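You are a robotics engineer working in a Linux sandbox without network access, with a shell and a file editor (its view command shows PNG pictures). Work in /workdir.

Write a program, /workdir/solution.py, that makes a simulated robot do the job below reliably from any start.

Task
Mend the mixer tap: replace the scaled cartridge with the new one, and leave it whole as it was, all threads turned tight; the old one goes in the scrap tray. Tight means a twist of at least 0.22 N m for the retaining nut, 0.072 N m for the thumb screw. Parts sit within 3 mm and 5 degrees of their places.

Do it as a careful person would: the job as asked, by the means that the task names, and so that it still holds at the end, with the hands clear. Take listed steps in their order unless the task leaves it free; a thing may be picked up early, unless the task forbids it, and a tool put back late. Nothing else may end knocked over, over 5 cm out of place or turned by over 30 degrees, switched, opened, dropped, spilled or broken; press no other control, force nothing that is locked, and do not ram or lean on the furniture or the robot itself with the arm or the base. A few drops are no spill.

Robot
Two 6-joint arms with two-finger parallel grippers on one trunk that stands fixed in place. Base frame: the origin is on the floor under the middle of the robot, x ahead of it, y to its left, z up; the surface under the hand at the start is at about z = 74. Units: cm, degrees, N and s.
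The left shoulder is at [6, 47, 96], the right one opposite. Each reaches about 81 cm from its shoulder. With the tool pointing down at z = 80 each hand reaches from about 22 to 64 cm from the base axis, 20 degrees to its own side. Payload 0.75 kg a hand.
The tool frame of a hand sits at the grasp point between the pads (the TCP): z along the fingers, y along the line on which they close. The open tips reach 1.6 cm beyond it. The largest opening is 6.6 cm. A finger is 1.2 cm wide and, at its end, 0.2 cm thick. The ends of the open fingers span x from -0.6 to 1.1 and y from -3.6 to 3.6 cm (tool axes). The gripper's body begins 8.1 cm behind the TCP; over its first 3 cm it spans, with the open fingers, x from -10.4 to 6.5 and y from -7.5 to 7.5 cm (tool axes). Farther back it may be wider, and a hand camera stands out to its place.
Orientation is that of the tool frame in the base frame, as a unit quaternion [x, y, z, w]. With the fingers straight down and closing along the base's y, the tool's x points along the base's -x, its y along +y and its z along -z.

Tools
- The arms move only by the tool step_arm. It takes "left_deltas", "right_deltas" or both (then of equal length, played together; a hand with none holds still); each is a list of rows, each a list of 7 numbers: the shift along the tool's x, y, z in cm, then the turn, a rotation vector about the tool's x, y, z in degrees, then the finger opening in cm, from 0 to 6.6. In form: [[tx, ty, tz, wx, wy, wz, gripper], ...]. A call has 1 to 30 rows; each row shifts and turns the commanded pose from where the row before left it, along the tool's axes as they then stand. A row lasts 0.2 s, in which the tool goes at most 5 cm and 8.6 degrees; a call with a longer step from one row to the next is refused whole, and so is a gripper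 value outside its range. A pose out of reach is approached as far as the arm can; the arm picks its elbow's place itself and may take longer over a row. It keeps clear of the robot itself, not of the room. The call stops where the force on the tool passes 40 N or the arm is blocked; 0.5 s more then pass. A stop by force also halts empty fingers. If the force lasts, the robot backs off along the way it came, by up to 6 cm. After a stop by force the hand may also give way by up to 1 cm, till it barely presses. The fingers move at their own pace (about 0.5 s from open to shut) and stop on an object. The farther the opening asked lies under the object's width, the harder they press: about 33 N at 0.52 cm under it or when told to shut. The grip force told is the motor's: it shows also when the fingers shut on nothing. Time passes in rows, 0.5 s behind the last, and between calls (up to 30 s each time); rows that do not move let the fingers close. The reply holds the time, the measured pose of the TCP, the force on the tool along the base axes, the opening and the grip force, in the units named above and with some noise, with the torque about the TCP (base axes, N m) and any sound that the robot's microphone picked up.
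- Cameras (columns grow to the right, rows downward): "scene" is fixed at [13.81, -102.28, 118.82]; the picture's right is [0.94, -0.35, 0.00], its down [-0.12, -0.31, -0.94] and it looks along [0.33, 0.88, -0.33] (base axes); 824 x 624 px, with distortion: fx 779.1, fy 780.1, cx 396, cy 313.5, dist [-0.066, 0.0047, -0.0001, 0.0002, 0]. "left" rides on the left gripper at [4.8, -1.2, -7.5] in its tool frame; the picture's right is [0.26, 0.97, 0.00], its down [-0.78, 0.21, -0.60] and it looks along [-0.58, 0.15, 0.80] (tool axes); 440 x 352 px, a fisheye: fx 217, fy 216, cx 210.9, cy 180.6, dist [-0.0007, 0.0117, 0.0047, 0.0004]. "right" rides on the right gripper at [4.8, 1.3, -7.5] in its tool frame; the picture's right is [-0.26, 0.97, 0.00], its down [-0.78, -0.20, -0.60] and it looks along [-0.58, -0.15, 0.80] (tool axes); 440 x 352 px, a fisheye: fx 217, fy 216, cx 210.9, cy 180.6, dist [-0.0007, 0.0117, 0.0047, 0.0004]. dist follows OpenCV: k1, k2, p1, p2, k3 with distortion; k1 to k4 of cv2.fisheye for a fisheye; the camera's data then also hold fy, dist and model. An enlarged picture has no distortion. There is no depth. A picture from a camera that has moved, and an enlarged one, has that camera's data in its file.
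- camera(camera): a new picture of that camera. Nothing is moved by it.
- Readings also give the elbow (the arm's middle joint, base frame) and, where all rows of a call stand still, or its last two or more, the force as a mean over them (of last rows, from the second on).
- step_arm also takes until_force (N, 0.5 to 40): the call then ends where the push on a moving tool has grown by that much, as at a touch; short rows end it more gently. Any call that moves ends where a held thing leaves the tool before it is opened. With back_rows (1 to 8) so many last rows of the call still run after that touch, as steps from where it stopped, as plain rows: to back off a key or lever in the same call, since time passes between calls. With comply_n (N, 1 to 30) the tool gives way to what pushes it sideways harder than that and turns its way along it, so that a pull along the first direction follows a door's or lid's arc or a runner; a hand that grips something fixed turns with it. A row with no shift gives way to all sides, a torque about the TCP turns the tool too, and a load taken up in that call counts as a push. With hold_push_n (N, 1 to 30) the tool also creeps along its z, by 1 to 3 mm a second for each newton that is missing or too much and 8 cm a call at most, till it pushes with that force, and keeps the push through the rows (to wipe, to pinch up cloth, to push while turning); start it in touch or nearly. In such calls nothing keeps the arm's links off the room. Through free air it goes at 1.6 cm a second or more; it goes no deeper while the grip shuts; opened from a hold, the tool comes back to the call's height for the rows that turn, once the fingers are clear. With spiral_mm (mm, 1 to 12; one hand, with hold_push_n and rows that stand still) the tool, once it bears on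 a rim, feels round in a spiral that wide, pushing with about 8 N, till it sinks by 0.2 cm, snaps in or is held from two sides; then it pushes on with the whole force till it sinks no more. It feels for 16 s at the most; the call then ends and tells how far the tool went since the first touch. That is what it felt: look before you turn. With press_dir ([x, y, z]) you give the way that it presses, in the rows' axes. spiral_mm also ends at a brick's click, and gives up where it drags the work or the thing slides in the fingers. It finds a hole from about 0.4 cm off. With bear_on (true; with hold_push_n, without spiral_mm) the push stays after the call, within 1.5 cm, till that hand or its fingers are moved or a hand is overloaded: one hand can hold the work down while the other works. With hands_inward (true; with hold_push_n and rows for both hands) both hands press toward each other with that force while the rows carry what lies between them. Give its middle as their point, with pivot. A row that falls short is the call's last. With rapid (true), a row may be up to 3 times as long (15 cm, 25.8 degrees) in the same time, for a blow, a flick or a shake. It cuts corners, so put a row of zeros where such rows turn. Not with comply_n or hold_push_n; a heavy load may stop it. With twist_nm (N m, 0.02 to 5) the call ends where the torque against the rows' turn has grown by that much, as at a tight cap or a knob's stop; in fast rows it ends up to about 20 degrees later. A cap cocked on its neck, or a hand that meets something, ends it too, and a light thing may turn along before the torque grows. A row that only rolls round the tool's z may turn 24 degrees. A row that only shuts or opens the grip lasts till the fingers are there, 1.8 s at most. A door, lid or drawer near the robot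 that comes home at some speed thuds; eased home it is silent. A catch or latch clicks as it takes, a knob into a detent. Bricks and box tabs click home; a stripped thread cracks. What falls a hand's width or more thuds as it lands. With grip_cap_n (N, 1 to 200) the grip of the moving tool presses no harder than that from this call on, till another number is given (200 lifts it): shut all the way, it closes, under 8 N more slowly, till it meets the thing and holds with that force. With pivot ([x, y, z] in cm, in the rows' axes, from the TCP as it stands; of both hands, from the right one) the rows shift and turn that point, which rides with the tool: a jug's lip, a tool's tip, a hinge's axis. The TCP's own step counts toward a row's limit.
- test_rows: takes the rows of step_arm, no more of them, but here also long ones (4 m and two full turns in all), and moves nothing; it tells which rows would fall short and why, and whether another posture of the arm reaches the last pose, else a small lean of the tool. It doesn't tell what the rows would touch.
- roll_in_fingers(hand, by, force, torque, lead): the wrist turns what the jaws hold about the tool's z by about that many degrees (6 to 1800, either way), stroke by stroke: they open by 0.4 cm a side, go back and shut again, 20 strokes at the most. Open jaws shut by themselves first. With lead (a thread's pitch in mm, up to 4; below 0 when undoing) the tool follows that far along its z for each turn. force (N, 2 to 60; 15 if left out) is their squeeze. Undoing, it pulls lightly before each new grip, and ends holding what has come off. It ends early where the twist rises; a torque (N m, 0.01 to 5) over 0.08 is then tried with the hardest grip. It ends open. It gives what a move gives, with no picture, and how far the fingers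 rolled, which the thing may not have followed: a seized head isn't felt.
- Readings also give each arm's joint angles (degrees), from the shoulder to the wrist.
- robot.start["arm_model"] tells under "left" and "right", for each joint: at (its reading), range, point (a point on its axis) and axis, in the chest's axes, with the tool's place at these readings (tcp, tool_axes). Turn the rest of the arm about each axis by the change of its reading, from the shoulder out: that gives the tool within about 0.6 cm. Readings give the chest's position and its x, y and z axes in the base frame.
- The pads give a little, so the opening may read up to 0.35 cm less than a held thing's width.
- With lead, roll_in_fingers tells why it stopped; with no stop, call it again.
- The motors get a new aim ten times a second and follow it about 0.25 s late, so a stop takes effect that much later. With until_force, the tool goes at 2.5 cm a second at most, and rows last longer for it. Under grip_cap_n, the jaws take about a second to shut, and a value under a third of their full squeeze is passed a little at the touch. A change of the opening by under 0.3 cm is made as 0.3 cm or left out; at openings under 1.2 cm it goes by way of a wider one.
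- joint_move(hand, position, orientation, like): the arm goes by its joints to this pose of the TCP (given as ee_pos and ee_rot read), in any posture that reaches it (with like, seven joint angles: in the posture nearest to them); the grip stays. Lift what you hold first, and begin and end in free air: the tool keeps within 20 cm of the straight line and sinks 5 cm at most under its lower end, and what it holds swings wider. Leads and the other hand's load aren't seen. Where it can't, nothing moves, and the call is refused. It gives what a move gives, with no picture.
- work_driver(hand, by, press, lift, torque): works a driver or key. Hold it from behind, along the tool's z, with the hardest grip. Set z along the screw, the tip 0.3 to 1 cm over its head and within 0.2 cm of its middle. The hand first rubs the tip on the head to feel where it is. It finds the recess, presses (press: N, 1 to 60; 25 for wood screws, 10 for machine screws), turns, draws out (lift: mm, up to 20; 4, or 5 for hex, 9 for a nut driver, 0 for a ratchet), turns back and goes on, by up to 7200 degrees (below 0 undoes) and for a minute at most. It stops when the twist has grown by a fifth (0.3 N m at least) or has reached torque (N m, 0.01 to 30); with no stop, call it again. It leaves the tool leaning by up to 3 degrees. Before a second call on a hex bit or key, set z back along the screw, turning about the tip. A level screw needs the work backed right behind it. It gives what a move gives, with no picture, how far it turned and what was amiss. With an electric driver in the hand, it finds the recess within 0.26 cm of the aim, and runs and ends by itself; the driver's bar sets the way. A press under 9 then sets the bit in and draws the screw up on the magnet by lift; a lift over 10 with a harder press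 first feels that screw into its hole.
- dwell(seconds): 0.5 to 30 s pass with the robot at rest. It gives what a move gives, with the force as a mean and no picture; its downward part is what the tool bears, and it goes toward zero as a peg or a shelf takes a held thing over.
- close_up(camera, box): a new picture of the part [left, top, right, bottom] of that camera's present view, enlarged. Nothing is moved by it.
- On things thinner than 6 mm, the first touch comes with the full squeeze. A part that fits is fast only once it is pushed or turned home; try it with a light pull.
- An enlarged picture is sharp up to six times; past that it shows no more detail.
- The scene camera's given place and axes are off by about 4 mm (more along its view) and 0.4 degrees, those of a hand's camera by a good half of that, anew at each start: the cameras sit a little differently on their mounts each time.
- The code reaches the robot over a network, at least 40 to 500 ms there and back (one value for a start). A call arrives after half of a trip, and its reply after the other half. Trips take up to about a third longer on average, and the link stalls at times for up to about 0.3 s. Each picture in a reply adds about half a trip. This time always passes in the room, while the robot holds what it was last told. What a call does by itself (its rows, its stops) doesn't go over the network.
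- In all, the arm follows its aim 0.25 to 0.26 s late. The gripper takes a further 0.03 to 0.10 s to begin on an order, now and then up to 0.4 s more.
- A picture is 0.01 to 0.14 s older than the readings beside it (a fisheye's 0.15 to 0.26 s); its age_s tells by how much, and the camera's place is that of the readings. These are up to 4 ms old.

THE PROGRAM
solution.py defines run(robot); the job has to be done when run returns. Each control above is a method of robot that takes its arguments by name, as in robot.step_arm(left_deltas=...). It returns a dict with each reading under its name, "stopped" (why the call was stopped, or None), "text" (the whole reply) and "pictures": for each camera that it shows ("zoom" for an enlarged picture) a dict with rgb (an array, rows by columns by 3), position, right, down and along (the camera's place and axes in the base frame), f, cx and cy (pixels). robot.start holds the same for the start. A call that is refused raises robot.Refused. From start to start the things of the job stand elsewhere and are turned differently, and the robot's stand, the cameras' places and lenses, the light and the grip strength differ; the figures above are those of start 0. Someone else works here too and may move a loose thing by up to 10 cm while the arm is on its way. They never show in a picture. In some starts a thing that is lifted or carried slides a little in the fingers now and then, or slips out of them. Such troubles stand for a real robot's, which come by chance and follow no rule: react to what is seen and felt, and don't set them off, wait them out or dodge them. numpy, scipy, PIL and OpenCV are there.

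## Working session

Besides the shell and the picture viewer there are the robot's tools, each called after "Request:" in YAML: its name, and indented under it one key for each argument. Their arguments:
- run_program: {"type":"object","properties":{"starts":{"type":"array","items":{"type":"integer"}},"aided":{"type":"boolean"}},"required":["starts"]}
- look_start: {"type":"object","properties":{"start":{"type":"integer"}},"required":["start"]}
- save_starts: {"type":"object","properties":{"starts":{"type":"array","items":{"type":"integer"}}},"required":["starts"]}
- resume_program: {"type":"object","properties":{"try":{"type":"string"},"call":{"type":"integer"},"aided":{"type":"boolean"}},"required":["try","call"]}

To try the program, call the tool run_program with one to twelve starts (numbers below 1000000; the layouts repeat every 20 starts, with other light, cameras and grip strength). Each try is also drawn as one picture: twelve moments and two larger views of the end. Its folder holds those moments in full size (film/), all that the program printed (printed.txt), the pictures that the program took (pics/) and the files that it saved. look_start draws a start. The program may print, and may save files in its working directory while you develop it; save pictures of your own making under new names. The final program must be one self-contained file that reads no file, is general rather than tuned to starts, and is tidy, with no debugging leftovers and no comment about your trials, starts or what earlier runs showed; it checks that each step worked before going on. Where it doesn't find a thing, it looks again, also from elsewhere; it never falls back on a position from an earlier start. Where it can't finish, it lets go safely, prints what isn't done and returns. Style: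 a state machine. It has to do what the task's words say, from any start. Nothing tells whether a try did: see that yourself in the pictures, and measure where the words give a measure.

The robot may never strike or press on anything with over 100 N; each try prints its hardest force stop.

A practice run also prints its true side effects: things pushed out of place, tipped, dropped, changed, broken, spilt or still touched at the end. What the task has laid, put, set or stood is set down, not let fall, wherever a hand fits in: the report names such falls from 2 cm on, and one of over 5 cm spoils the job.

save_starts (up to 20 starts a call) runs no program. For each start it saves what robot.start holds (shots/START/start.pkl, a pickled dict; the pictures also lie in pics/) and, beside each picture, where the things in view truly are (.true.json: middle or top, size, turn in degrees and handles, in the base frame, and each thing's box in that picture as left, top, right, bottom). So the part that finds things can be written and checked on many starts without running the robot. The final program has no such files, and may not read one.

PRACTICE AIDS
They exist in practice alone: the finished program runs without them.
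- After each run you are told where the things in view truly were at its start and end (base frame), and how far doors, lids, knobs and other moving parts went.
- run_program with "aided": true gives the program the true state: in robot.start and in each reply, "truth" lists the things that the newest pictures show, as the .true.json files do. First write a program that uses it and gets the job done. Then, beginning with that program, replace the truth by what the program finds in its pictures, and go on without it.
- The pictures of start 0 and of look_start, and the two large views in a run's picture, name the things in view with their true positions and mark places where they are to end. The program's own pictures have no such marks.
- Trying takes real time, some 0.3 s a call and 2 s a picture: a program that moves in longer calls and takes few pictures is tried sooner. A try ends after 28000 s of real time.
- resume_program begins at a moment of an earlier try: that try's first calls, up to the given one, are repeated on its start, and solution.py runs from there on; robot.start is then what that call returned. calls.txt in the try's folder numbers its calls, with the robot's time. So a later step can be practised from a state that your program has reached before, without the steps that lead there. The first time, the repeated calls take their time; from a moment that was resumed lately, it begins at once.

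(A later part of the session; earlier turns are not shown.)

```bash
cd /workdir/runs/018_start0; cut -c1-200 log.txt | sed -n '14,200p'
```

```text
[356 656s]    fit new OK n 40 share 0.55 sur 1.8 [-0.01 -0.03  0.01  0.46 -0.08 -0.  ]
[356 656s]    fit neck OK n 22 share 0.68 sur 2.9 [-0.01  0.1   0.07 -0.04  0.01 -0.  ]
[356 656s]    truth nut [40.1, -12.5, 89.6] [88.8, 90.4] yaw -38.0 tilt 1 | belief [ 41.09 -12.43  88.86] yaw 149 tilt 0.5
[364 667s]   settle 1.86 0.04 -> [-0.01  0.   -0.03  0.87  0.51  0.01]
[374 679s]   creep -2.02 5 1.86 -> True p[ 41.01 -12.46  88.85] F[-7.  -8.4  3.7] Tz 0.05 q6 -95.1 w 4.58 33.5  
[377 682s]   creep -0.38 5 -> False p[ 41.02 -12.47  88.83] F[-9.1 -8.4  5. ] Tz -0.01 q6 -95.2 w 4.58 32.4  
[379 688s]   roll 257.18 -> p[ 40.98 -12.43  88.55] F[-6.8 -6.7  1.6] Tz 0.05 q6 161.1 w 4.56 32.3  
[379 688s] sunk 0.10680073165363912
[381 693s]   roll -323.7 -> p[ 41.11 -12.35  88.43] F[-3.1 -3.7  0.5] Tz -0.06 q6 -161.5 w 5.64 0.1  
[383 695s]   settle 1.6 0.07 3 -> [-0.04  0.04  0.08  0.13  0.08 -0.29]
[384 697s]   close_on right nut 8 -> p[ 40.93 -12.52  88.87] F[7.3 7.7 0.3] Tz 0.01 q6 -162.5 w 4.68 8.4  
[385 703s]   roll 324.46 -> p[ 40.94 -12.44  89.  ] F[ 6.9  8.  -0.3] Tz 0.01 q6 161.4 w 4.63 5.8  
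[385 703s] sunk 0.24175986175995115
[387 708s]   roll -324.19 -> p[ 40.89 -12.58  88.98] F[ 5.4  5.3 -1. ] Tz 0.02 q6 -161.9 w 5.71 0.1  
[389 710s]   settle 1.6 0.07 3 -> [-0.01  0.01  0.    0.28  0.01 -0.47]
[390 712s]   close_on right nut 8 -> p[ 40.89 -12.51  88.6 ] F[-3.4 -3.9  0.4] Tz 0.01 q6 -162.1 w 4.7 5.5  
[391 718s]   roll 324.06 -> p[ 40.94 -12.54  88.46] F[-1.7 -2.2  1.9] Tz 0.08 q6 161.2 w 4.7 5.1  
[391 718s] sunk 0.3764443323638269
[393 723s]   roll -323.49 -> p[ 40.94 -12.43  88.48] F[-3.  -3.   0.2] Tz 0.02 q6 -161.6 w 5.71 0.1  
[394 724s]   settle 1.6 0.07 3 -> [-0.03 -0.05  0.12  0.03 -0.33 -0.25]
[395 726s]   close_on right nut 8 -> p[ 40.93 -12.49  88.54] F[ 5.8  6.9 -0.7] Tz 0.0 q6 -161.9 w 4.68 6.3  
[396 730s]   roll 323.9 -> p[ 40.78 -12.51  88.58] F[1.3 1.1 1.4] Tz -0.09 q6 39.3 w 4.68 11.1 stopped in row 11 (right hand): the torque grew by the amount asked; the commanded pose is now the measur
[396 730s] sunk 0.4602740727090083
[396 730s] time_s: 730.1
left_ee_pos: [29.0, 35.16, 104.51]
left_ee_rot: [0.019, 0.999, -0.023, 0.02]
left_force: [-0.8, 1.5, 0.2]
left_ft_torque: [0.02, 0.05, -0.02]
left_width: 6.6
left_grasp_force: 0.0
left_joint angles: [26.1, -21.1, 0.0, 114.3, 1.5, 83.6, 23.7]
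left_elbow: [1.29, 49.29, 126.1]
right_ee_pos: [40.46, -13.59, 88.61]
right_ee_rot: [-0.049, 0.998, -0.032, -0.02]
right_force: [1.3, 1.1, 1.4]
right_ft_torque: [-0.22, 0.05, -0.09]
right_width: 4.68
right_grasp_force: 11.1
right_joint angles: [44.6, 32.3, 0.0, 76.4, -1.2, 75.5, 39.3]
right_elbow: [21.01, -32.2, 118.18]
right joints allow a turn about the tool's z of: [130.0, -210.0]
chest position: [-0.0, -0.01, 96.0]
chest axes: [[1.0, 0.0, 0.0], [0.0, 1.0, 0.0], [0.0, 0.0, 1.0]]
stopped in row 11 (right hand): the torque grew by the amount asked; the commanded pose is now the measured one
[398 732s]   roll -38.48 -> p[ 40.8  -12.53  88.56] F[-3.8 -4.4 -1. ] Tz -0.01 q6 0.5 w 5.66 0.0  
[401 736s]   settle 1.6 0.07 3 -> [ 0.04  0.    0.2  -0.13  0.41 -0.35]
[402 738s]   close_on right nut 200 -> p[ 40.94 -12.47  88.25] F[-0.5  0.1 -5.3] Tz 0.04 q6 -0.1 w 4.56 32.9  
[403 738s]    fit nut OK n 71 share 0.70 sur 2.3 [ 0.11  0.01  0.05 -0.13  0.31  0.  ]
[403 738s]    truth nut [40.0, -12.6, 87.3] [86.5, 88.1] yaw -42.0 tilt 0 | belief [ 40.95 -12.5   86.52] yaw -146 tilt 0.1
[404 740s]   probe p[ 40.99 -12.45  88.26] F[-0.1  0.5 -5.4] Tz 0.12 q6 0.0 w 4.56 32.6  
[405 741s]   probe p[ 40.99 -12.46  88.25] F[ 2.4  1.6 -3.8] Tz 0.09 q6 1.0 w 4.56 32.7  
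[406 742s]   probe p[ 40.99 -12.46  88.25] F[ 2.4  2.7 -3.6] Tz 0.13 q6 1.8 w 4.56 33.3  
[407 744s]   probe p[ 40.99 -12.46  88.25] F[ 5.2  5.6 -1.3] Tz 0.16 q6 2.7 w 4.56 33.3  
[408 745s]   probe p[ 40.99 -12.46  88.25] F[ 4.7  4.5 -2.5] Tz 0.2 q6 3.8 w 4.56 33.0  
[409 747s]   probe p[ 40.98 -12.46  88.25] F[ 3.2  3.  -4.7] Tz 0.23 q6 4.1 w 4.56 33.1  
[410 748s]   probe p[ 40.99 -12.46  88.25] F[ 5.7  4.9 -1.5] Tz 0.25 q6 5.4 w 4.56 33.3  
[411 749s]   probe p[ 40.99 -12.46  88.26] F[-0.7 -0.4 -4.6] Tz 0.3 q6 5.9 w 4.56 32.7  
[412 751s]   probe p[ 40.99 -12.47  88.25] F[ 5.3  5.1 -2.5] Tz 0.23 q6 7.1 w 4.56 33.0  
[413 752s]   probe p[ 40.98 -12.47  88.25] F[ 3.4  3.6 -2.1] Tz 0.3 q6 8.0 w 4.56 33.0  
[414 754s]   probe p[ 40.98 -12.47  88.26] F[ 4.5  3.7 -4.8] Tz 0.41 q6 8.7 w 4.56 33.2  
[415 755s]   probe p[ 40.98 -12.48  88.26] F[ 4.1  3.2 -2.6] Tz 0.42 q6 9.3 w 4.56 33.7  
[416 756s]   probe p[ 40.98 -12.48  88.26] F[ 3.2  4.4 -3.9] Tz 0.42 q6 9.9 w 4.56 32.2  
[417 758s]   probe p[ 40.97 -12.48  88.26] F[ 4.4  3.9 -3.2] Tz 0.49 q6 10.8 w 4.56 33.2  
[419 761s]   close_on right nut -> p[ 40.97 -12.48  88.42] F[ 1.5  2.2 -3.8] Tz 0.05 q6 13.6 w 4.58 32.8  
[420 762s]   probe p[ 40.97 -12.48  88.42] F[ 2.5  2.9 -3. ] Tz -0.08 q6 13.5 w 4.58 32.5  
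[421 764s]   probe p[ 40.97 -12.48  88.42] F[ 1.9  3.2 -2. ] Tz -0.2 q6 13.5 w 4.58 33.1  
[422 765s]   probe p[ 40.98 -12.48  88.42] F[-1.2 -0.7 -3.5] Tz -0.25 q6 12.9 w 4.58 32.7  
[423 766s]   probe p[ 40.98 -12.48  88.43] F[-0.5  1.1 -3.4] Tz -0.31 q6 12.4 w 4.58 32.7  
[424 768s]   probe p[ 40.97 -12.48  88.44] F[-3.5 -2.  -4. ] Tz -0.34 q6 11.7 w 4.58 32.8  
[425 769s]   probe p[ 40.97 -12.48  88.44] F[3.4 3.  0.3] Tz -0.32 q6 10.2 w 4.58 32.9  
[426 770s]   probe p[ 40.97 -12.48  88.44] F[-0.8 -1.1 -4. ] Tz -0.27 q6 9.0 w 4.58 33.2  
[427 772s]   probe p[ 40.96 -12.48  88.45] F[-3.8 -3.3 -5.4] Tz -0.27 q6 7.5 w 4.58 33.0  
[428 773s]   probe p[ 40.96 -12.48  88.44] F[ 4.1  4.5 -0.3] Tz -0.18 q6 6.6 w 4.58 32.8  
[429 775s]   probe p[ 40.96 -12.48  88.45] F[-1.4  0.1 -4. ] Tz -0.19 q6 5.4 w 4.58 32.8  
[430 776s]   probe p[ 40.96 -12.48  88.44] F[ 4.   4.2 -0.4] Tz -0.16 q6 4.2 w 4.58 32.9  
[431 777s]   probe p[ 40.96 -12.48  88.45] F[-1.7 -0.4 -4.2] Tz -0.14 q6 3.0 w 4.58 32.7  
[432 779s]   probe p[ 40.96 -12.48  88.45] F[-1.1 -1.2 -3.4] Tz -0.12 q6 1.9 w 4.58 32.9  
[433 780s]   probe p[ 40.95 -12.47  88.44] F[ 5.4  5.8 -0.2] Tz -0.1 q6 1.0 w 4.58 32.6  
[434 781s]   probe p[ 40.95 -12.47  88.45] F[-2.4 -2.1 -5.5] Tz 0.0 q6 1.0 w 4.58 33.4  
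[435 783s]   probe p[ 40.95 -12.48  88.46] F[-3.1 -2.4 -4.6] Tz 0.14 q6 1.1 w 4.58 33.5  
[436 784s]   probe p[ 40.96 -12.48  88.45] F[ 2.5  1.6 -1.6] Tz 0.17 q6 2.1 w 4.58 33.0  
[437 786s]   probe p[ 40.96 -12.48  88.45] F[ 2.3  1.9 -0.8] Tz 0.18 q6 2.8 w 4.58 33.4  
[438 787s]   probe p[ 40.95 -12.48  88.45] F[-4.  -2.4 -6.9] Tz 0.16 q6 3.7 w 4.58 32.6  
[439 788s]   probe p[ 40.95 -12.48  88.45] F[-0.1  1.  -2.7] Tz 0.22 q6 4.4 w 4.58 32.9  
[440 790s]   probe p[ 40.96 -12.48  88.44] F[ 1.8  2.2 -0.8] Tz 0.16 q6 5.5 w 4.58 32.9  
[441 791s]   probe p[ 40.95 -12.47  88.46] F[-4.  -3.9 -8.2] Tz 0.23 q6 6.4 w 4.58 32.9  
[442 792s]   probe p[ 40.96 -12.48  88.45] F[ 3.1  3.  -0.4] Tz 0.23 q6 6.8 w 4.58 33.3  
[443 794s]   probe p[ 40.95 -12.48  88.44] F[ 3.9  5.3 -0.6] Tz 0.25 q6 8.0 w 4.58 33.1  
[444 795s]   probe p[ 40.96 -12.48  88.45] F[ 0.3 -0.8 -4.8] Tz 0.31 q6 8.9 w 4.58 33.1  
[445 797s]   probe p[ 40.96 -12.48  88.45] F[ 2.7  2.5 -0.1] Tz 0.35 q6 9.5 w 4.58 33.0  
[446 798s]   probe p[ 40.96 -12.48  88.45] F[2.8 1.9 0.4] Tz 0.44 q6 10.4 w 4.58 32.5  
[447 799s]   probe p[ 40.94 -12.49  88.46] F[-3.9 -3.4 -6.5] Tz 0.39 q6 11.3 w 4.58 32.6  
[448 801s]   probe p[ 40.94 -12.49  88.45] F[ 3.9  2.7 -0.1] Tz 0.43 q6 12.1 w 4.58 33.1  
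[449 802s]   probe p[ 40.94 -12.49  88.46] F[ 1.9  0.1 -1.2] Tz 0.51 q6 12.8 w 4.58 33.0  
[450 804s]   probe p[ 40.94 -12.49  88.46] F[ 1.4  0.2 -0.7] Tz 0.54 q6 13.3 w 4.58 32.7  
[451 805s]   probe p[ 40.94 -12.48  88.46] F[ 0.6 -0.6 -1.9] Tz 0.56 q6 14.0 w 4.58 32.9  
[452 806s]   probe p[ 40.94 -12.49  88.46] F[ 2.7  3.  -1. ] Tz 0.62 q6 14.8 w 4.58 32.4  
[453 808s]   probe p[ 40.94 -12.49  88.46] F[3.2 2.8 0.1] Tz 0.65 q6 15.5 w 4.58 32.9  
[454 809s]   probe p[ 40.96 -12.49  88.46] F[5.  4.1 0.1] Tz 0.66 q6 16.7 w 4.58 33.2  
[455 810s]   probe p[ 40.93 -12.5   88.47] F[ 3.4  2.2 -1.3] Tz 0.66 q6 17.6 w 4.58 32.9  
[456 812s]   probe p[ 40.93 -12.5   88.47] F[ 4.2  1.5 -1.4] Tz 0.74 q6 18.2 w 4.58 33.0  
[457 813s]   probe p[ 40.93 -12.5   88.47] F[-0.2 -0.7 -0.8] Tz 0.75 q6 19.0 w 4.58 32.8  
[458 814s]   probe p[ 40.93 -12.5   88.48] F[ 0.1 -1.9 -0.6] Tz 0.77 q6 19.7 w 4.58 33.1  
[459 816s]   probe p[ 40.93 -12.49  88.48] F[-1.  -1.9 -1.7] Tz 0.78 q6 20.8 w 4.61 33.2  
[460 817s]   probe p[ 40.91 -12.5   88.48] F[ 1.4  1.7 -1.5] Tz 0.75 q6 22.0 w 4.61 33.3  
[461 818s]   probe p[ 40.9  -12.52  88.48] F[ 2.4  0.  -0.3] Tz 0.77 q6 23.0 w 4.61 33.2  
[462 820s]   probe p[ 40.85 -12.53  88.48] F[-1.  -1.5 -2.2] Tz 0.66 q6 24.7 w 4.63 32.5  
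[463 821s]   probe p[ 40.82 -12.55  88.49] F[-1.1 -2.   0.2] Tz 0.62 q6 25.7 w 4.63 33.1  
[464 823s]   probe p[ 40.76 -12.55  88.49] F[-4.6 -5.7 -4.2] Tz 0.56 q6 27.4 w 4.63 33.0  
[465 824s]   probe p[ 40.77 -12.55  88.48] F[0.9 0.7 0. ] Tz 0.59 q6 27.8 w 4.63 32.8  
[466 825s]   probe p[ 40.64 -12.57  88.49] F[-5.1 -3.5 -0.2] Tz 0.36 q6 31.0 w 4.58 33.3  
[467 827s]   probe p[ 40.61 -12.56  88.48] F[-3.5 -2.2  0.7] Tz 0.38 q6 31.3 w 4.58 33.5  
[468 828s]   probe p[ 40.6  -12.56  88.48] F[-1.8 -0.9  0.6] Tz 0.45 q6 32.1 w 4.58 33.2  
[469 830s]   probe p[ 40.58 -12.54  88.5 ] F[-2.6 -1.   0.2] Tz 0.49 q6 32.9 w 4.56 32.2  
[470 831s]   probe p[ 40.55 -12.54  88.5 ] F[-2.2 -1.4  0. ] Tz 0.48 q6 33.9 w 4.56 32.7  
[471 832s]   probe p[ 40.5  -12.56  88.51] F[-1.7 -0.9 -0.7] Tz 0.53 q6 34.8 w 4.56 31.8  
[472 834s]   probe p[ 40.49 -12.55  88.52] F[-2.4 -2.1 -1.2] Tz 0.54 q6 35.4 w 4.56 32.1  
[473 835s]   probe p[ 40.47 -12.54  88.52] F[-3.4 -2.6 -0.1] Tz 0.57 q6 36.2 w 4.56 32.2  
[474 836s]   probe p[ 40.45 -12.52  88.51] F[-2.9 -1.5 -0.1] Tz 0.56 q6 37.0 w 4.56 32.0  
[475 838s]   probe p[ 40.43 -12.51  88.51] F[-3.  -2.7  0.4] Tz 0.65 q6 38.0 w 4.56 32.0  
[476 839s]   probe p[ 40.4  -12.49  88.52] F[-4.4 -4.9  0. ] Tz 0.63 q6 39.1 w 4.56 32.1  
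[477 841s]   probe p[ 40.38 -12.47  88.52] F[-3.8 -3.1  0. ] Tz 0.64 q6 40.0 w 4.56 32.3  
[478 842s]   probe p[ 40.36 -12.45  88.52] F[-4.8 -3.8 -0.9] Tz 0.64 q6 40.9 w 4.56 31.9  
[479 844s]   probe p[ 40.34 -12.44  88.53] F[-3.9 -2.7 -0.6] Tz 0.67 q6 41.7 w 4.56 32.2  
[480 845s]   probe p[ 40.33 -12.42  88.53] F[-3.2 -0.3 -2.8] Tz 0.64 q6 42.6 w 4.56 32.1  
[481 846s]   probe p[ 40.18 -12.35  88.53] F[-7.9 -3.6  0.2] Tz 0.23 q6 46.5 w 4.49 29.4  
[482 848s]   probe p[ 40.16 -12.35  88.52] F[-4.8 -3.7  0.3] Tz 0.29 q6 47.1 w 4.46 28.9  
[483 849s]   probe p[ 40.11 -12.3   88.53] F[-6.9 -3.7 -0.2] Tz 0.21 q6 48.8 w 4.42 27.6  
[483 849s] EXC Traceback (most recent call last):
  File "solution.py", line 1433, in drive
    state = state()
  File "solution.py", line 1310, in fit
    cell.screw_in(arm, name)
    ~~~~~~~~~~~~~^^^^^^^^^^^
  File "solution.py", line 1470, in screw_in
    raise Setback('test end')
<run_path>.Setback: test end
 09:04:37
```

```bash
cd /workdir/runs; head -1 018_start0/log.txt; grep -l "left the tool" */calls_log.txt; grep -n -B4 -A1 "left the tool" 0{0,1}[0-5]*/calls_log.txt | cut -c1-330 | head -30; echo; grep "in hand\|lift right\|lift left\|share [0-9.]* [0-9.]* sur" 016_start4/log.txt | awk '$0 ~ /lift/ || $0 ~ /FAIL/' | cut -c1-150; grep -o "heard[^']*" */calls_log.txt | sort | uniq -c
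```

```text
[346 635s] == STATE fit ['new'] 08:56:23
016_start0/calls_log.txt
016_start4/calls_log.txt
017_start0/calls_log.txt

[0 0s]    fit tray FAIL n 172 share 0.55 0.56 sur 4.4 [ 1.07  1.59 -1.75 10.83 -4.61  6.43]
[1 6s]    fit plate FAIL n 204 share 0.37 0.37 sur 1.3 [ 0.79 -0.11 -0.57  0.5  -0.28 -1.61]
[1 6s]    fit plate FAIL n 182 share 0.14 0.14 sur 1.7 [ 0.21 -0.17 -0.22 -2.29 -1.46 -7.27]
[3 13s]    fit plate FAIL n 204 share 0.36 0.37 sur 2.1 [ 0.38  1.2   0.27 -2.43 -0.21 -0.23]
[3 13s]    fit plate FAIL n 190 share 0.42 0.43 sur 3.0 [-0.14 -1.38 -0.01 -2.05  0.5   9.83]
[18 57s]    fit scrap FAIL n 76 share 0.43 0.41 sur 1.1 [-0.    0.02  0.28 -0.16 -0.15  5.47]
[18 57s]    fit scrap FAIL n 71 share 0.34 0.32 sur 1.0 [ 0.02  0.09  0.15 -0.23  0.18 -4.78]
[21 68s]    fit tray FAIL n 123 share 0.89 0.99 sur 6.7 [-4.5  -0.65 -0.36  0.28  0.57  4.23]
[22 68s]    fit holder FAIL n 0 share 0.00 0.00 sur 1.0 [-0.33  0.42 -0.    0.12  0.04  0.  ]
[24 87s]    fit holder FAIL n 40 share 0.44 0.47 sur 0.9 [ 0.21 -0.57  0.02 -0.   -0.01 -0.  ]
[24 87s]    fit holder FAIL n 0 share 0.00 0.00 sur 0.0 [ 0.25 -0.54  0.04 -0.   -0.25  1.04]
[24 87s]    fit holder FAIL n 39 share 0.51 0.00 sur 0.6 [-0.38  0.02 -0.   -0.01 -0.01  0.  ]
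[26 94s]    fit holder FAIL n 0 share 0.00 0.00 sur 0.0 [ 0.53  0.63 -0.01  0.17  0.01 -3.83]
[26 94s]    fit holder FAIL n 0 share 0.00 0.00 sur 0.0 [ 0.3  -0.04 -0.03  0.09  0.13 -1.22]
[38 119s]   lift right cover 1.9 -> [-0.09 -0.    1.85] [ 0.02  0.   -1.  ]
[93 231s]   lift right screw 2.0 -> [0.04 0.   1.79] [-0.01  0.   -1.  ]
[136 306s]   lift right lever 2.8 -> [-0.22 -0.04  2.08] [ 0.08 -0.   -1.  ]
[160 351s]   lift right dome 2.7 -> [0.04 0.   1.88] [ 0.01 -0.   -1.  ]
[210 454s]   lift right nut 2.4 -> [0.06 0.01 1.88] [ 0.01  0.   -1.  ]
[237 509s]   lift right old 4.0 -> [-0.1  -0.02  6.68] [ 0.01  0.   -1.  ]
[263 562s]   lift left old 2 -> [-0.18  0.03  6.55] [ 0.01 -0.01 -1.  ]
[286 605s]   lift right new 1.5 -> [ 0.08 -0.02  6.76] [ 0.  0. -1.]
[330 675s]   lift right nut 1.5 -> [-0.01  0.01  1.82] [-0.  0. -1.]
      1 007_start0/calls_log.txt:heard: pop
      1 011_start0/calls_log.txt:heard: pop
      1 014_start0/calls_log.txt:heard: pop
      2 016_start0/calls_log.txt:heard: pop
      1 016_start0/calls_log.txt:heard: thud
      2 016_start4/calls_log.txt:heard: pop
      1 016_start4/calls_log.txt:heard: thud
```

```bash
cd /workdir/runs; grep -A1 "fit \(cover\|screw\|lever\|dome\|nut\|old\|new\) " 016_start4/log.txt | grep -B1 truth | grep -v "^--" | cut -c1-170 | paste - - | awk '{$1="";print}' | sed 's/  */ /g' | cut -c1-230 | sed -n '5,60p'
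```

```text
 104s] fit cover OK n 51 share 0.84 sur 1.2 [ 0. 0.01 0.04 0.27 -0.06 -0. ] [29 104s] truth cover [39.4, -14.0, 92.2] [91.5, 92.9] yaw -132.0 tilt 0 | belief [ 37.93 -13.37 91.44] yaw -131 tilt 0.0
 119s] fit cover OK n 46 share 0.80 0.83 sur 2.7 [ 0. 0.09 -0.01 1.52 -0.25 -0. ] [38 119s] truth cover [39.2, -14.2, 94.5] [93.8, 95.2] yaw -132.0 tilt 0 | belief [ 37.79 -13.55 93.77] yaw -130 tilt 1.3
 126s] fit cover OK n 45 share 0.87 0.91 sur 0.4 [ 0.01 0.02 -0.03 0.76 -0.46 -0.05] [40 126s] truth cover [33.3, -42.1, 77.1] [76.3, 77.9] yaw 178.0 tilt 2 | belief [ 32.38 -41.53 76.3 ] yaw 180 tilt 0.8
 140s] fit cover OK n 69 share 0.80 0.75 sur 2.5 [-0.07 -0.03 -0.01 0.76 -0.12 0.01] [50 140s] truth cover [33.9, -42.7, 75.1] [74.4, 75.8] yaw 179.0 tilt 0 | belief [ 33.03 -42.1 74.4 ] yaw -180 tilt 0.0
 147s] fit screw OK n 53 share 0.62 sur 1.8 [-0.04 0. 0.12 0.12 -0.13 -0. ] [53 147s] truth screw [39.4, -14.0, 91.5] [90.5, 92.4] yaw -132.0 tilt 0 | belief [ 37.95 -13.38 91.52] yaw -131 tilt 0.1
 231s] fit screw OK n 36 share 0.78 0.78 sur 1.5 [-0.07 0.03 0.1 -0.22 -0.07 0.01] [93 231s] truth screw [39.3, -14.1, 93.9] [93.0, 94.9] yaw -2.0 tilt 0 | belief [ 37.95 -13.44 94.08] yaw -130 tilt 0.5
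 248s] fit screw OK n 36 share 0.67 0.67 sur 0.8 [-0.01 0.01 0.04 -0.21 -0.16 0.01] [98 248s] truth screw [46.8, -41.2, 77.3] [76.3, 78.3] yaw 58.0 tilt 1 | belief [ 45.79 -40.39 77.42] yaw -71 tilt 0.5
 280s] fit screw OK n 53 share 0.55 0.58 sur 0.4 [ 0. 0.03 0.01 0.11 0.12 -0. ] [121 280s] truth screw [46.9, -41.3, 75.6] [74.7, 76.6] yaw 58.0 tilt 0 | belief [ 45.96 -40.45 75.8 ] yaw -71 tilt 1.2
 286s] fit lever OK n 136 share 0.66 sur 1.1 [ 0. 0.01 -0.07 -0.04 0.06 -0. ] [124 286s] truth lever [36.9, -11.8, 90.6] [88.9, 92.3] yaw -132.0 tilt 3 | belief [ 37.88 -13.34 89.18] yaw -131 tilt 0.2
 306s] fit lever OK n 135 share 0.54 0.68 sur 1.5 [ 0.05 0.19 -0.01 4.6 -0.3 0.82] [136 306s] truth lever [36.8, -11.9, 93.9] [92.2, 95.6] yaw -132.0 tilt 3 | belief [ 37.91 -13.54 92.53] yaw -130 tilt 4.7
 314s] fit lever OK n 135 share 0.65 0.62 sur 1.3 [-0.01 -0.02 0.04 -0.43 -0.26 0.07] [138 314s] truth lever [34.3, -52.3, 78.3] [76.5, 80.1] yaw 179.0 tilt 4 | belief [ 33.47 -55. 76.5 ] yaw -180 tilt 2.3
 328s] fit lever OK n 136 share 0.77 0.71 sur 2.0 [-0.11 -0.09 0.04 0.17 -0.09 0.29] [147 328s] truth lever [34.0, -52.7, 75.9] [74.4, 77.3] yaw 180.0 tilt 0 | belief [ 33.27 -55.43 74.4 ] yaw -179 tilt 0.0
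 335s] fit dome OK n 150 share 0.80 sur 2.0 [-0.01 -0.02 0.1 0.46 -0.05 0. ] [150 335s] truth dome [39.4, -14.0, 87.8] [86.4, 89.1] yaw -132.0 tilt 0 | belief [ 37.91 -13.38 86.44] yaw -131 tilt 0.2
 351s] fit dome OK n 141 share 0.66 0.67 sur 0.9 [-0. -0.02 0.04 0.47 -0.05 0.01] [160 351s] truth dome [39.2, -14.0, 90.7] [89.3, 92.0] yaw -132.0 tilt 0 | belief [ 37.78 -13.37 89.36] yaw -131 tilt 0.6
 359s] fit dome OK n 140 share 0.69 0.68 sur 0.6 [-0.01 0. 0.01 0.07 -0.15 -0. ] [162 359s] truth dome [43.9, -47.3, 77.6] [76.1, 79.0] yaw 179.0 tilt 2 | belief [ 43.12 -46.57 76.33] yaw -180 tilt 1.7
 374s] fit dome OK n 154 share 0.57 0.58 sur 2.2 [-0.11 -0.06 0.11 -0.03 0.02 0. ] [172 374s] truth dome [43.7, -47.9, 75.7] [74.4, 77.1] yaw 179.0 tilt 0 | belief [ 42.96 -47.23 74.41] yaw -180 tilt 0.0
 380s] fit nut OK n 75 share 0.76 sur 2.6 [-0.06 0. 0.16 -0.17 0.03 -0. ] [175 380s] truth nut [39.4, -14.0, 87.3] [86.5, 88.1] yaw -132.0 tilt 0 | belief [ 37.96 -13.36 86.54] yaw -131 tilt 0.1
 454s] fit nut OK n 97 share 0.66 0.66 sur 1.7 [-0.08 0.04 0.04 -0.39 -0.25 -0.06] [210 454s] truth nut [39.3, -14.0, 90.5] [89.7, 91.3] yaw 36.0 tilt 0 | belief [ 37.91 -13.38 89.79] yaw -131 tilt 0.5
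 470s] fit nut OK n 97 share 0.67 0.71 sur 0.4 [-0.03 0.02 0.05 0.06 0.44 -0.05] [213 470s] truth nut [39.8, -40.0, 77.5] [76.7, 78.3] yaw 96.0 tilt 1 | belief [ 38.9 -39.27 76.82] yaw -71 tilt 1.2
 483s] fit nut OK n 97 share 0.77 0.75 sur 3.5 [-0. 0.05 0.25 0.13 0.16 -0.01] [222 483s] truth nut [39.9, -40.1, 75.2] [74.4, 75.9] yaw 96.0 tilt 0 | belief [ 39.1 -39.45 74.42] yaw -71 tilt 0.0
 489s] fit old OK n 183 share 0.84 sur 1.5 [ 0.01 -0.01 -0.08 -0.27 0.1 0.15] [225 489s] truth old [39.3, -14.1, 87.7] [84.4, 91.0] yaw -132.0 tilt 0 | belief [ 37.93 -13.39 84.38] yaw -131 tilt 0.1
 493s] fit old OK n 181 share 0.84 sur 1.2 [-0. 0.01 -0.07 -0.23 0.1 -0.02] [227 493s] truth old [39.3, -14.1, 87.7] [84.4, 91.0] yaw -132.0 tilt 0 | belief [ 37.93 -13.38 84.37] yaw -131 tilt 0.1
 509s] fit old OK n 170 share 0.73 0.73 sur 1.4 [ 0.05 0.06 -0.01 0.41 -0.52 -0.16] [237 509s] truth old [39.3, -14.0, 92.4] [89.1, 95.8] yaw -133.0 tilt 0 | belief [ 37.95 -13.31 89.09] yaw -131 tilt 0.5
 517s] fit old OK n 170 share 0.76 0.77 sur 0.8 [ 0. 0.01 0.02 0.11 -0.14 -0.02] [239 517s] truth old [31.1, 3.7, 79.6] [76.3, 82.9] yaw -153.0 tilt 1 | belief [29.38 4.17 76.14] yaw -151 tilt 0.7
 533s] fit old OK n 238 share 0.75 0.74 sur 1.3 [-0.02 -0.02 -0.11 0.1 0.03 -0.01] [250 533s] truth old [30.9, 3.7, 77.3] [74.0, 80.6] yaw -153.0 tilt 0 | belief [29.19 4.12 73.99] yaw -151 tilt 0.0
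 549s] fit old OK n 237 share 0.74 0.73 sur 1.9 [-0.24 0.07 -0.16 -0.06 -0.69 -0.05] [255 549s] truth old [30.9, 3.7, 77.3] [74.0, 80.6] yaw -153.0 tilt 0 | belief [29.55 4.07 73.99] yaw -151 tilt 0.0
 562s] fit old OK n 156 share 0.74 0.74 sur 2.3 [-0.04 0.12 0.09 0.06 0.4 0.42] [263 562s] truth old [30.8, 3.7, 79.0] [75.6, 82.3] yaw -153.0 tilt 1 | belief [29.46 4.16 75.62] yaw -151 tilt 0.2
 570s] fit old OK n 155 share 0.86 0.86 sur 0.9 [-0.01 0.01 0.03 -0.15 0.13 0.08] [267 570s] truth old [35.6, 17.3, 79.9] [76.5, 83.2] yaw -137.0 tilt 0 | belief [34.42 17.61 76.54] yaw -135 tilt 0.3
 586s] fit old OK n 234 share 0.88 0.85 sur 0.9 [ 0.03 -0. -0.03 0.07 -0.18 -0.29] [278 586s] truth old [36.1, 17.7, 77.7] [74.4, 81.0] yaw -137.0 tilt 0 | belief [34.87 17.9 74.4 ] yaw -136 tilt 0.0
 596s] fit new OK n 239 share 0.80 0.78 sur 2.4 [ 0.11 0.13 -0.09 0.15 0.32 0.47] [281 596s] truth new [45.1, -57.7, 77.7] [74.4, 81.0] yaw -95.0 tilt 0 | belief [ 44.58 -57.07 74.39] yaw -93 tilt 0.0
 605s] fit new OK n 193 share 0.81 0.83 sur 1.1 [ 0.02 0. -0.06 0.25 -0.21 0.22] [286 605s] truth new [44.8, -57.6, 79.0] [75.7, 82.3] yaw -94.0 tilt 1 | belief [ 44.32 -57.02 75.7 ] yaw -93 tilt 0.4
 616s] fit new OK n 188 share 0.71 0.73 sur 0.6 [ 0. -0. -0.03 -0.02 -0.06 -0.03] [291 616s] truth new [39.7, -14.1, 91.5] [88.2, 94.8] yaw -132.0 tilt 0 | belief [ 38.6 -13.6 88.15] yaw -131 tilt 0.3
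 657s] fit new OK n 181 share 0.88 sur 1.7 [-0.01 -0.02 -0.09 -0.27 0.21 0.06] [320 657s] truth new [39.4, -14.0, 87.7] [84.4, 91.0] yaw -132.0 tilt 0 | belief [ 38.27 -13.52 84.4 ] yaw -131 tilt 0.1
 662s] fit nut OK n 97 share 0.82 0.82 sur 2.2 [-0.04 0.04 0.15 0.05 0.17 -0.01] [322 662s] truth nut [39.9, -40.1, 75.2] [74.4, 75.9] yaw 96.0 tilt 0 | belief [ 39.23 -39.55 74.43] yaw -70 tilt 0.0
 675s] fit nut OK n 97 share 0.79 0.80 sur 1.1 [-0.02 0.03 0.03 -0.01 0.03 0.04] [330 675s] truth nut [39.8, -39.9, 76.7] [75.9, 77.5] yaw 96.0 tilt 1 | belief [ 39.08 -39.35 75.97] yaw -70 tilt 0.6
 692s] fit nut OK n 94 share 0.24 0.81 sur 2.2 [-0.07 0.05 -0.03 4.33 9.39 0.02] [336 692s] truth nut [37.1, -12.3, 89.7] [88.4, 90.9] yaw -30.0 tilt 10 | belief [ 36.21 -12.03 88.87] yaw 168 tilt 9.4
```

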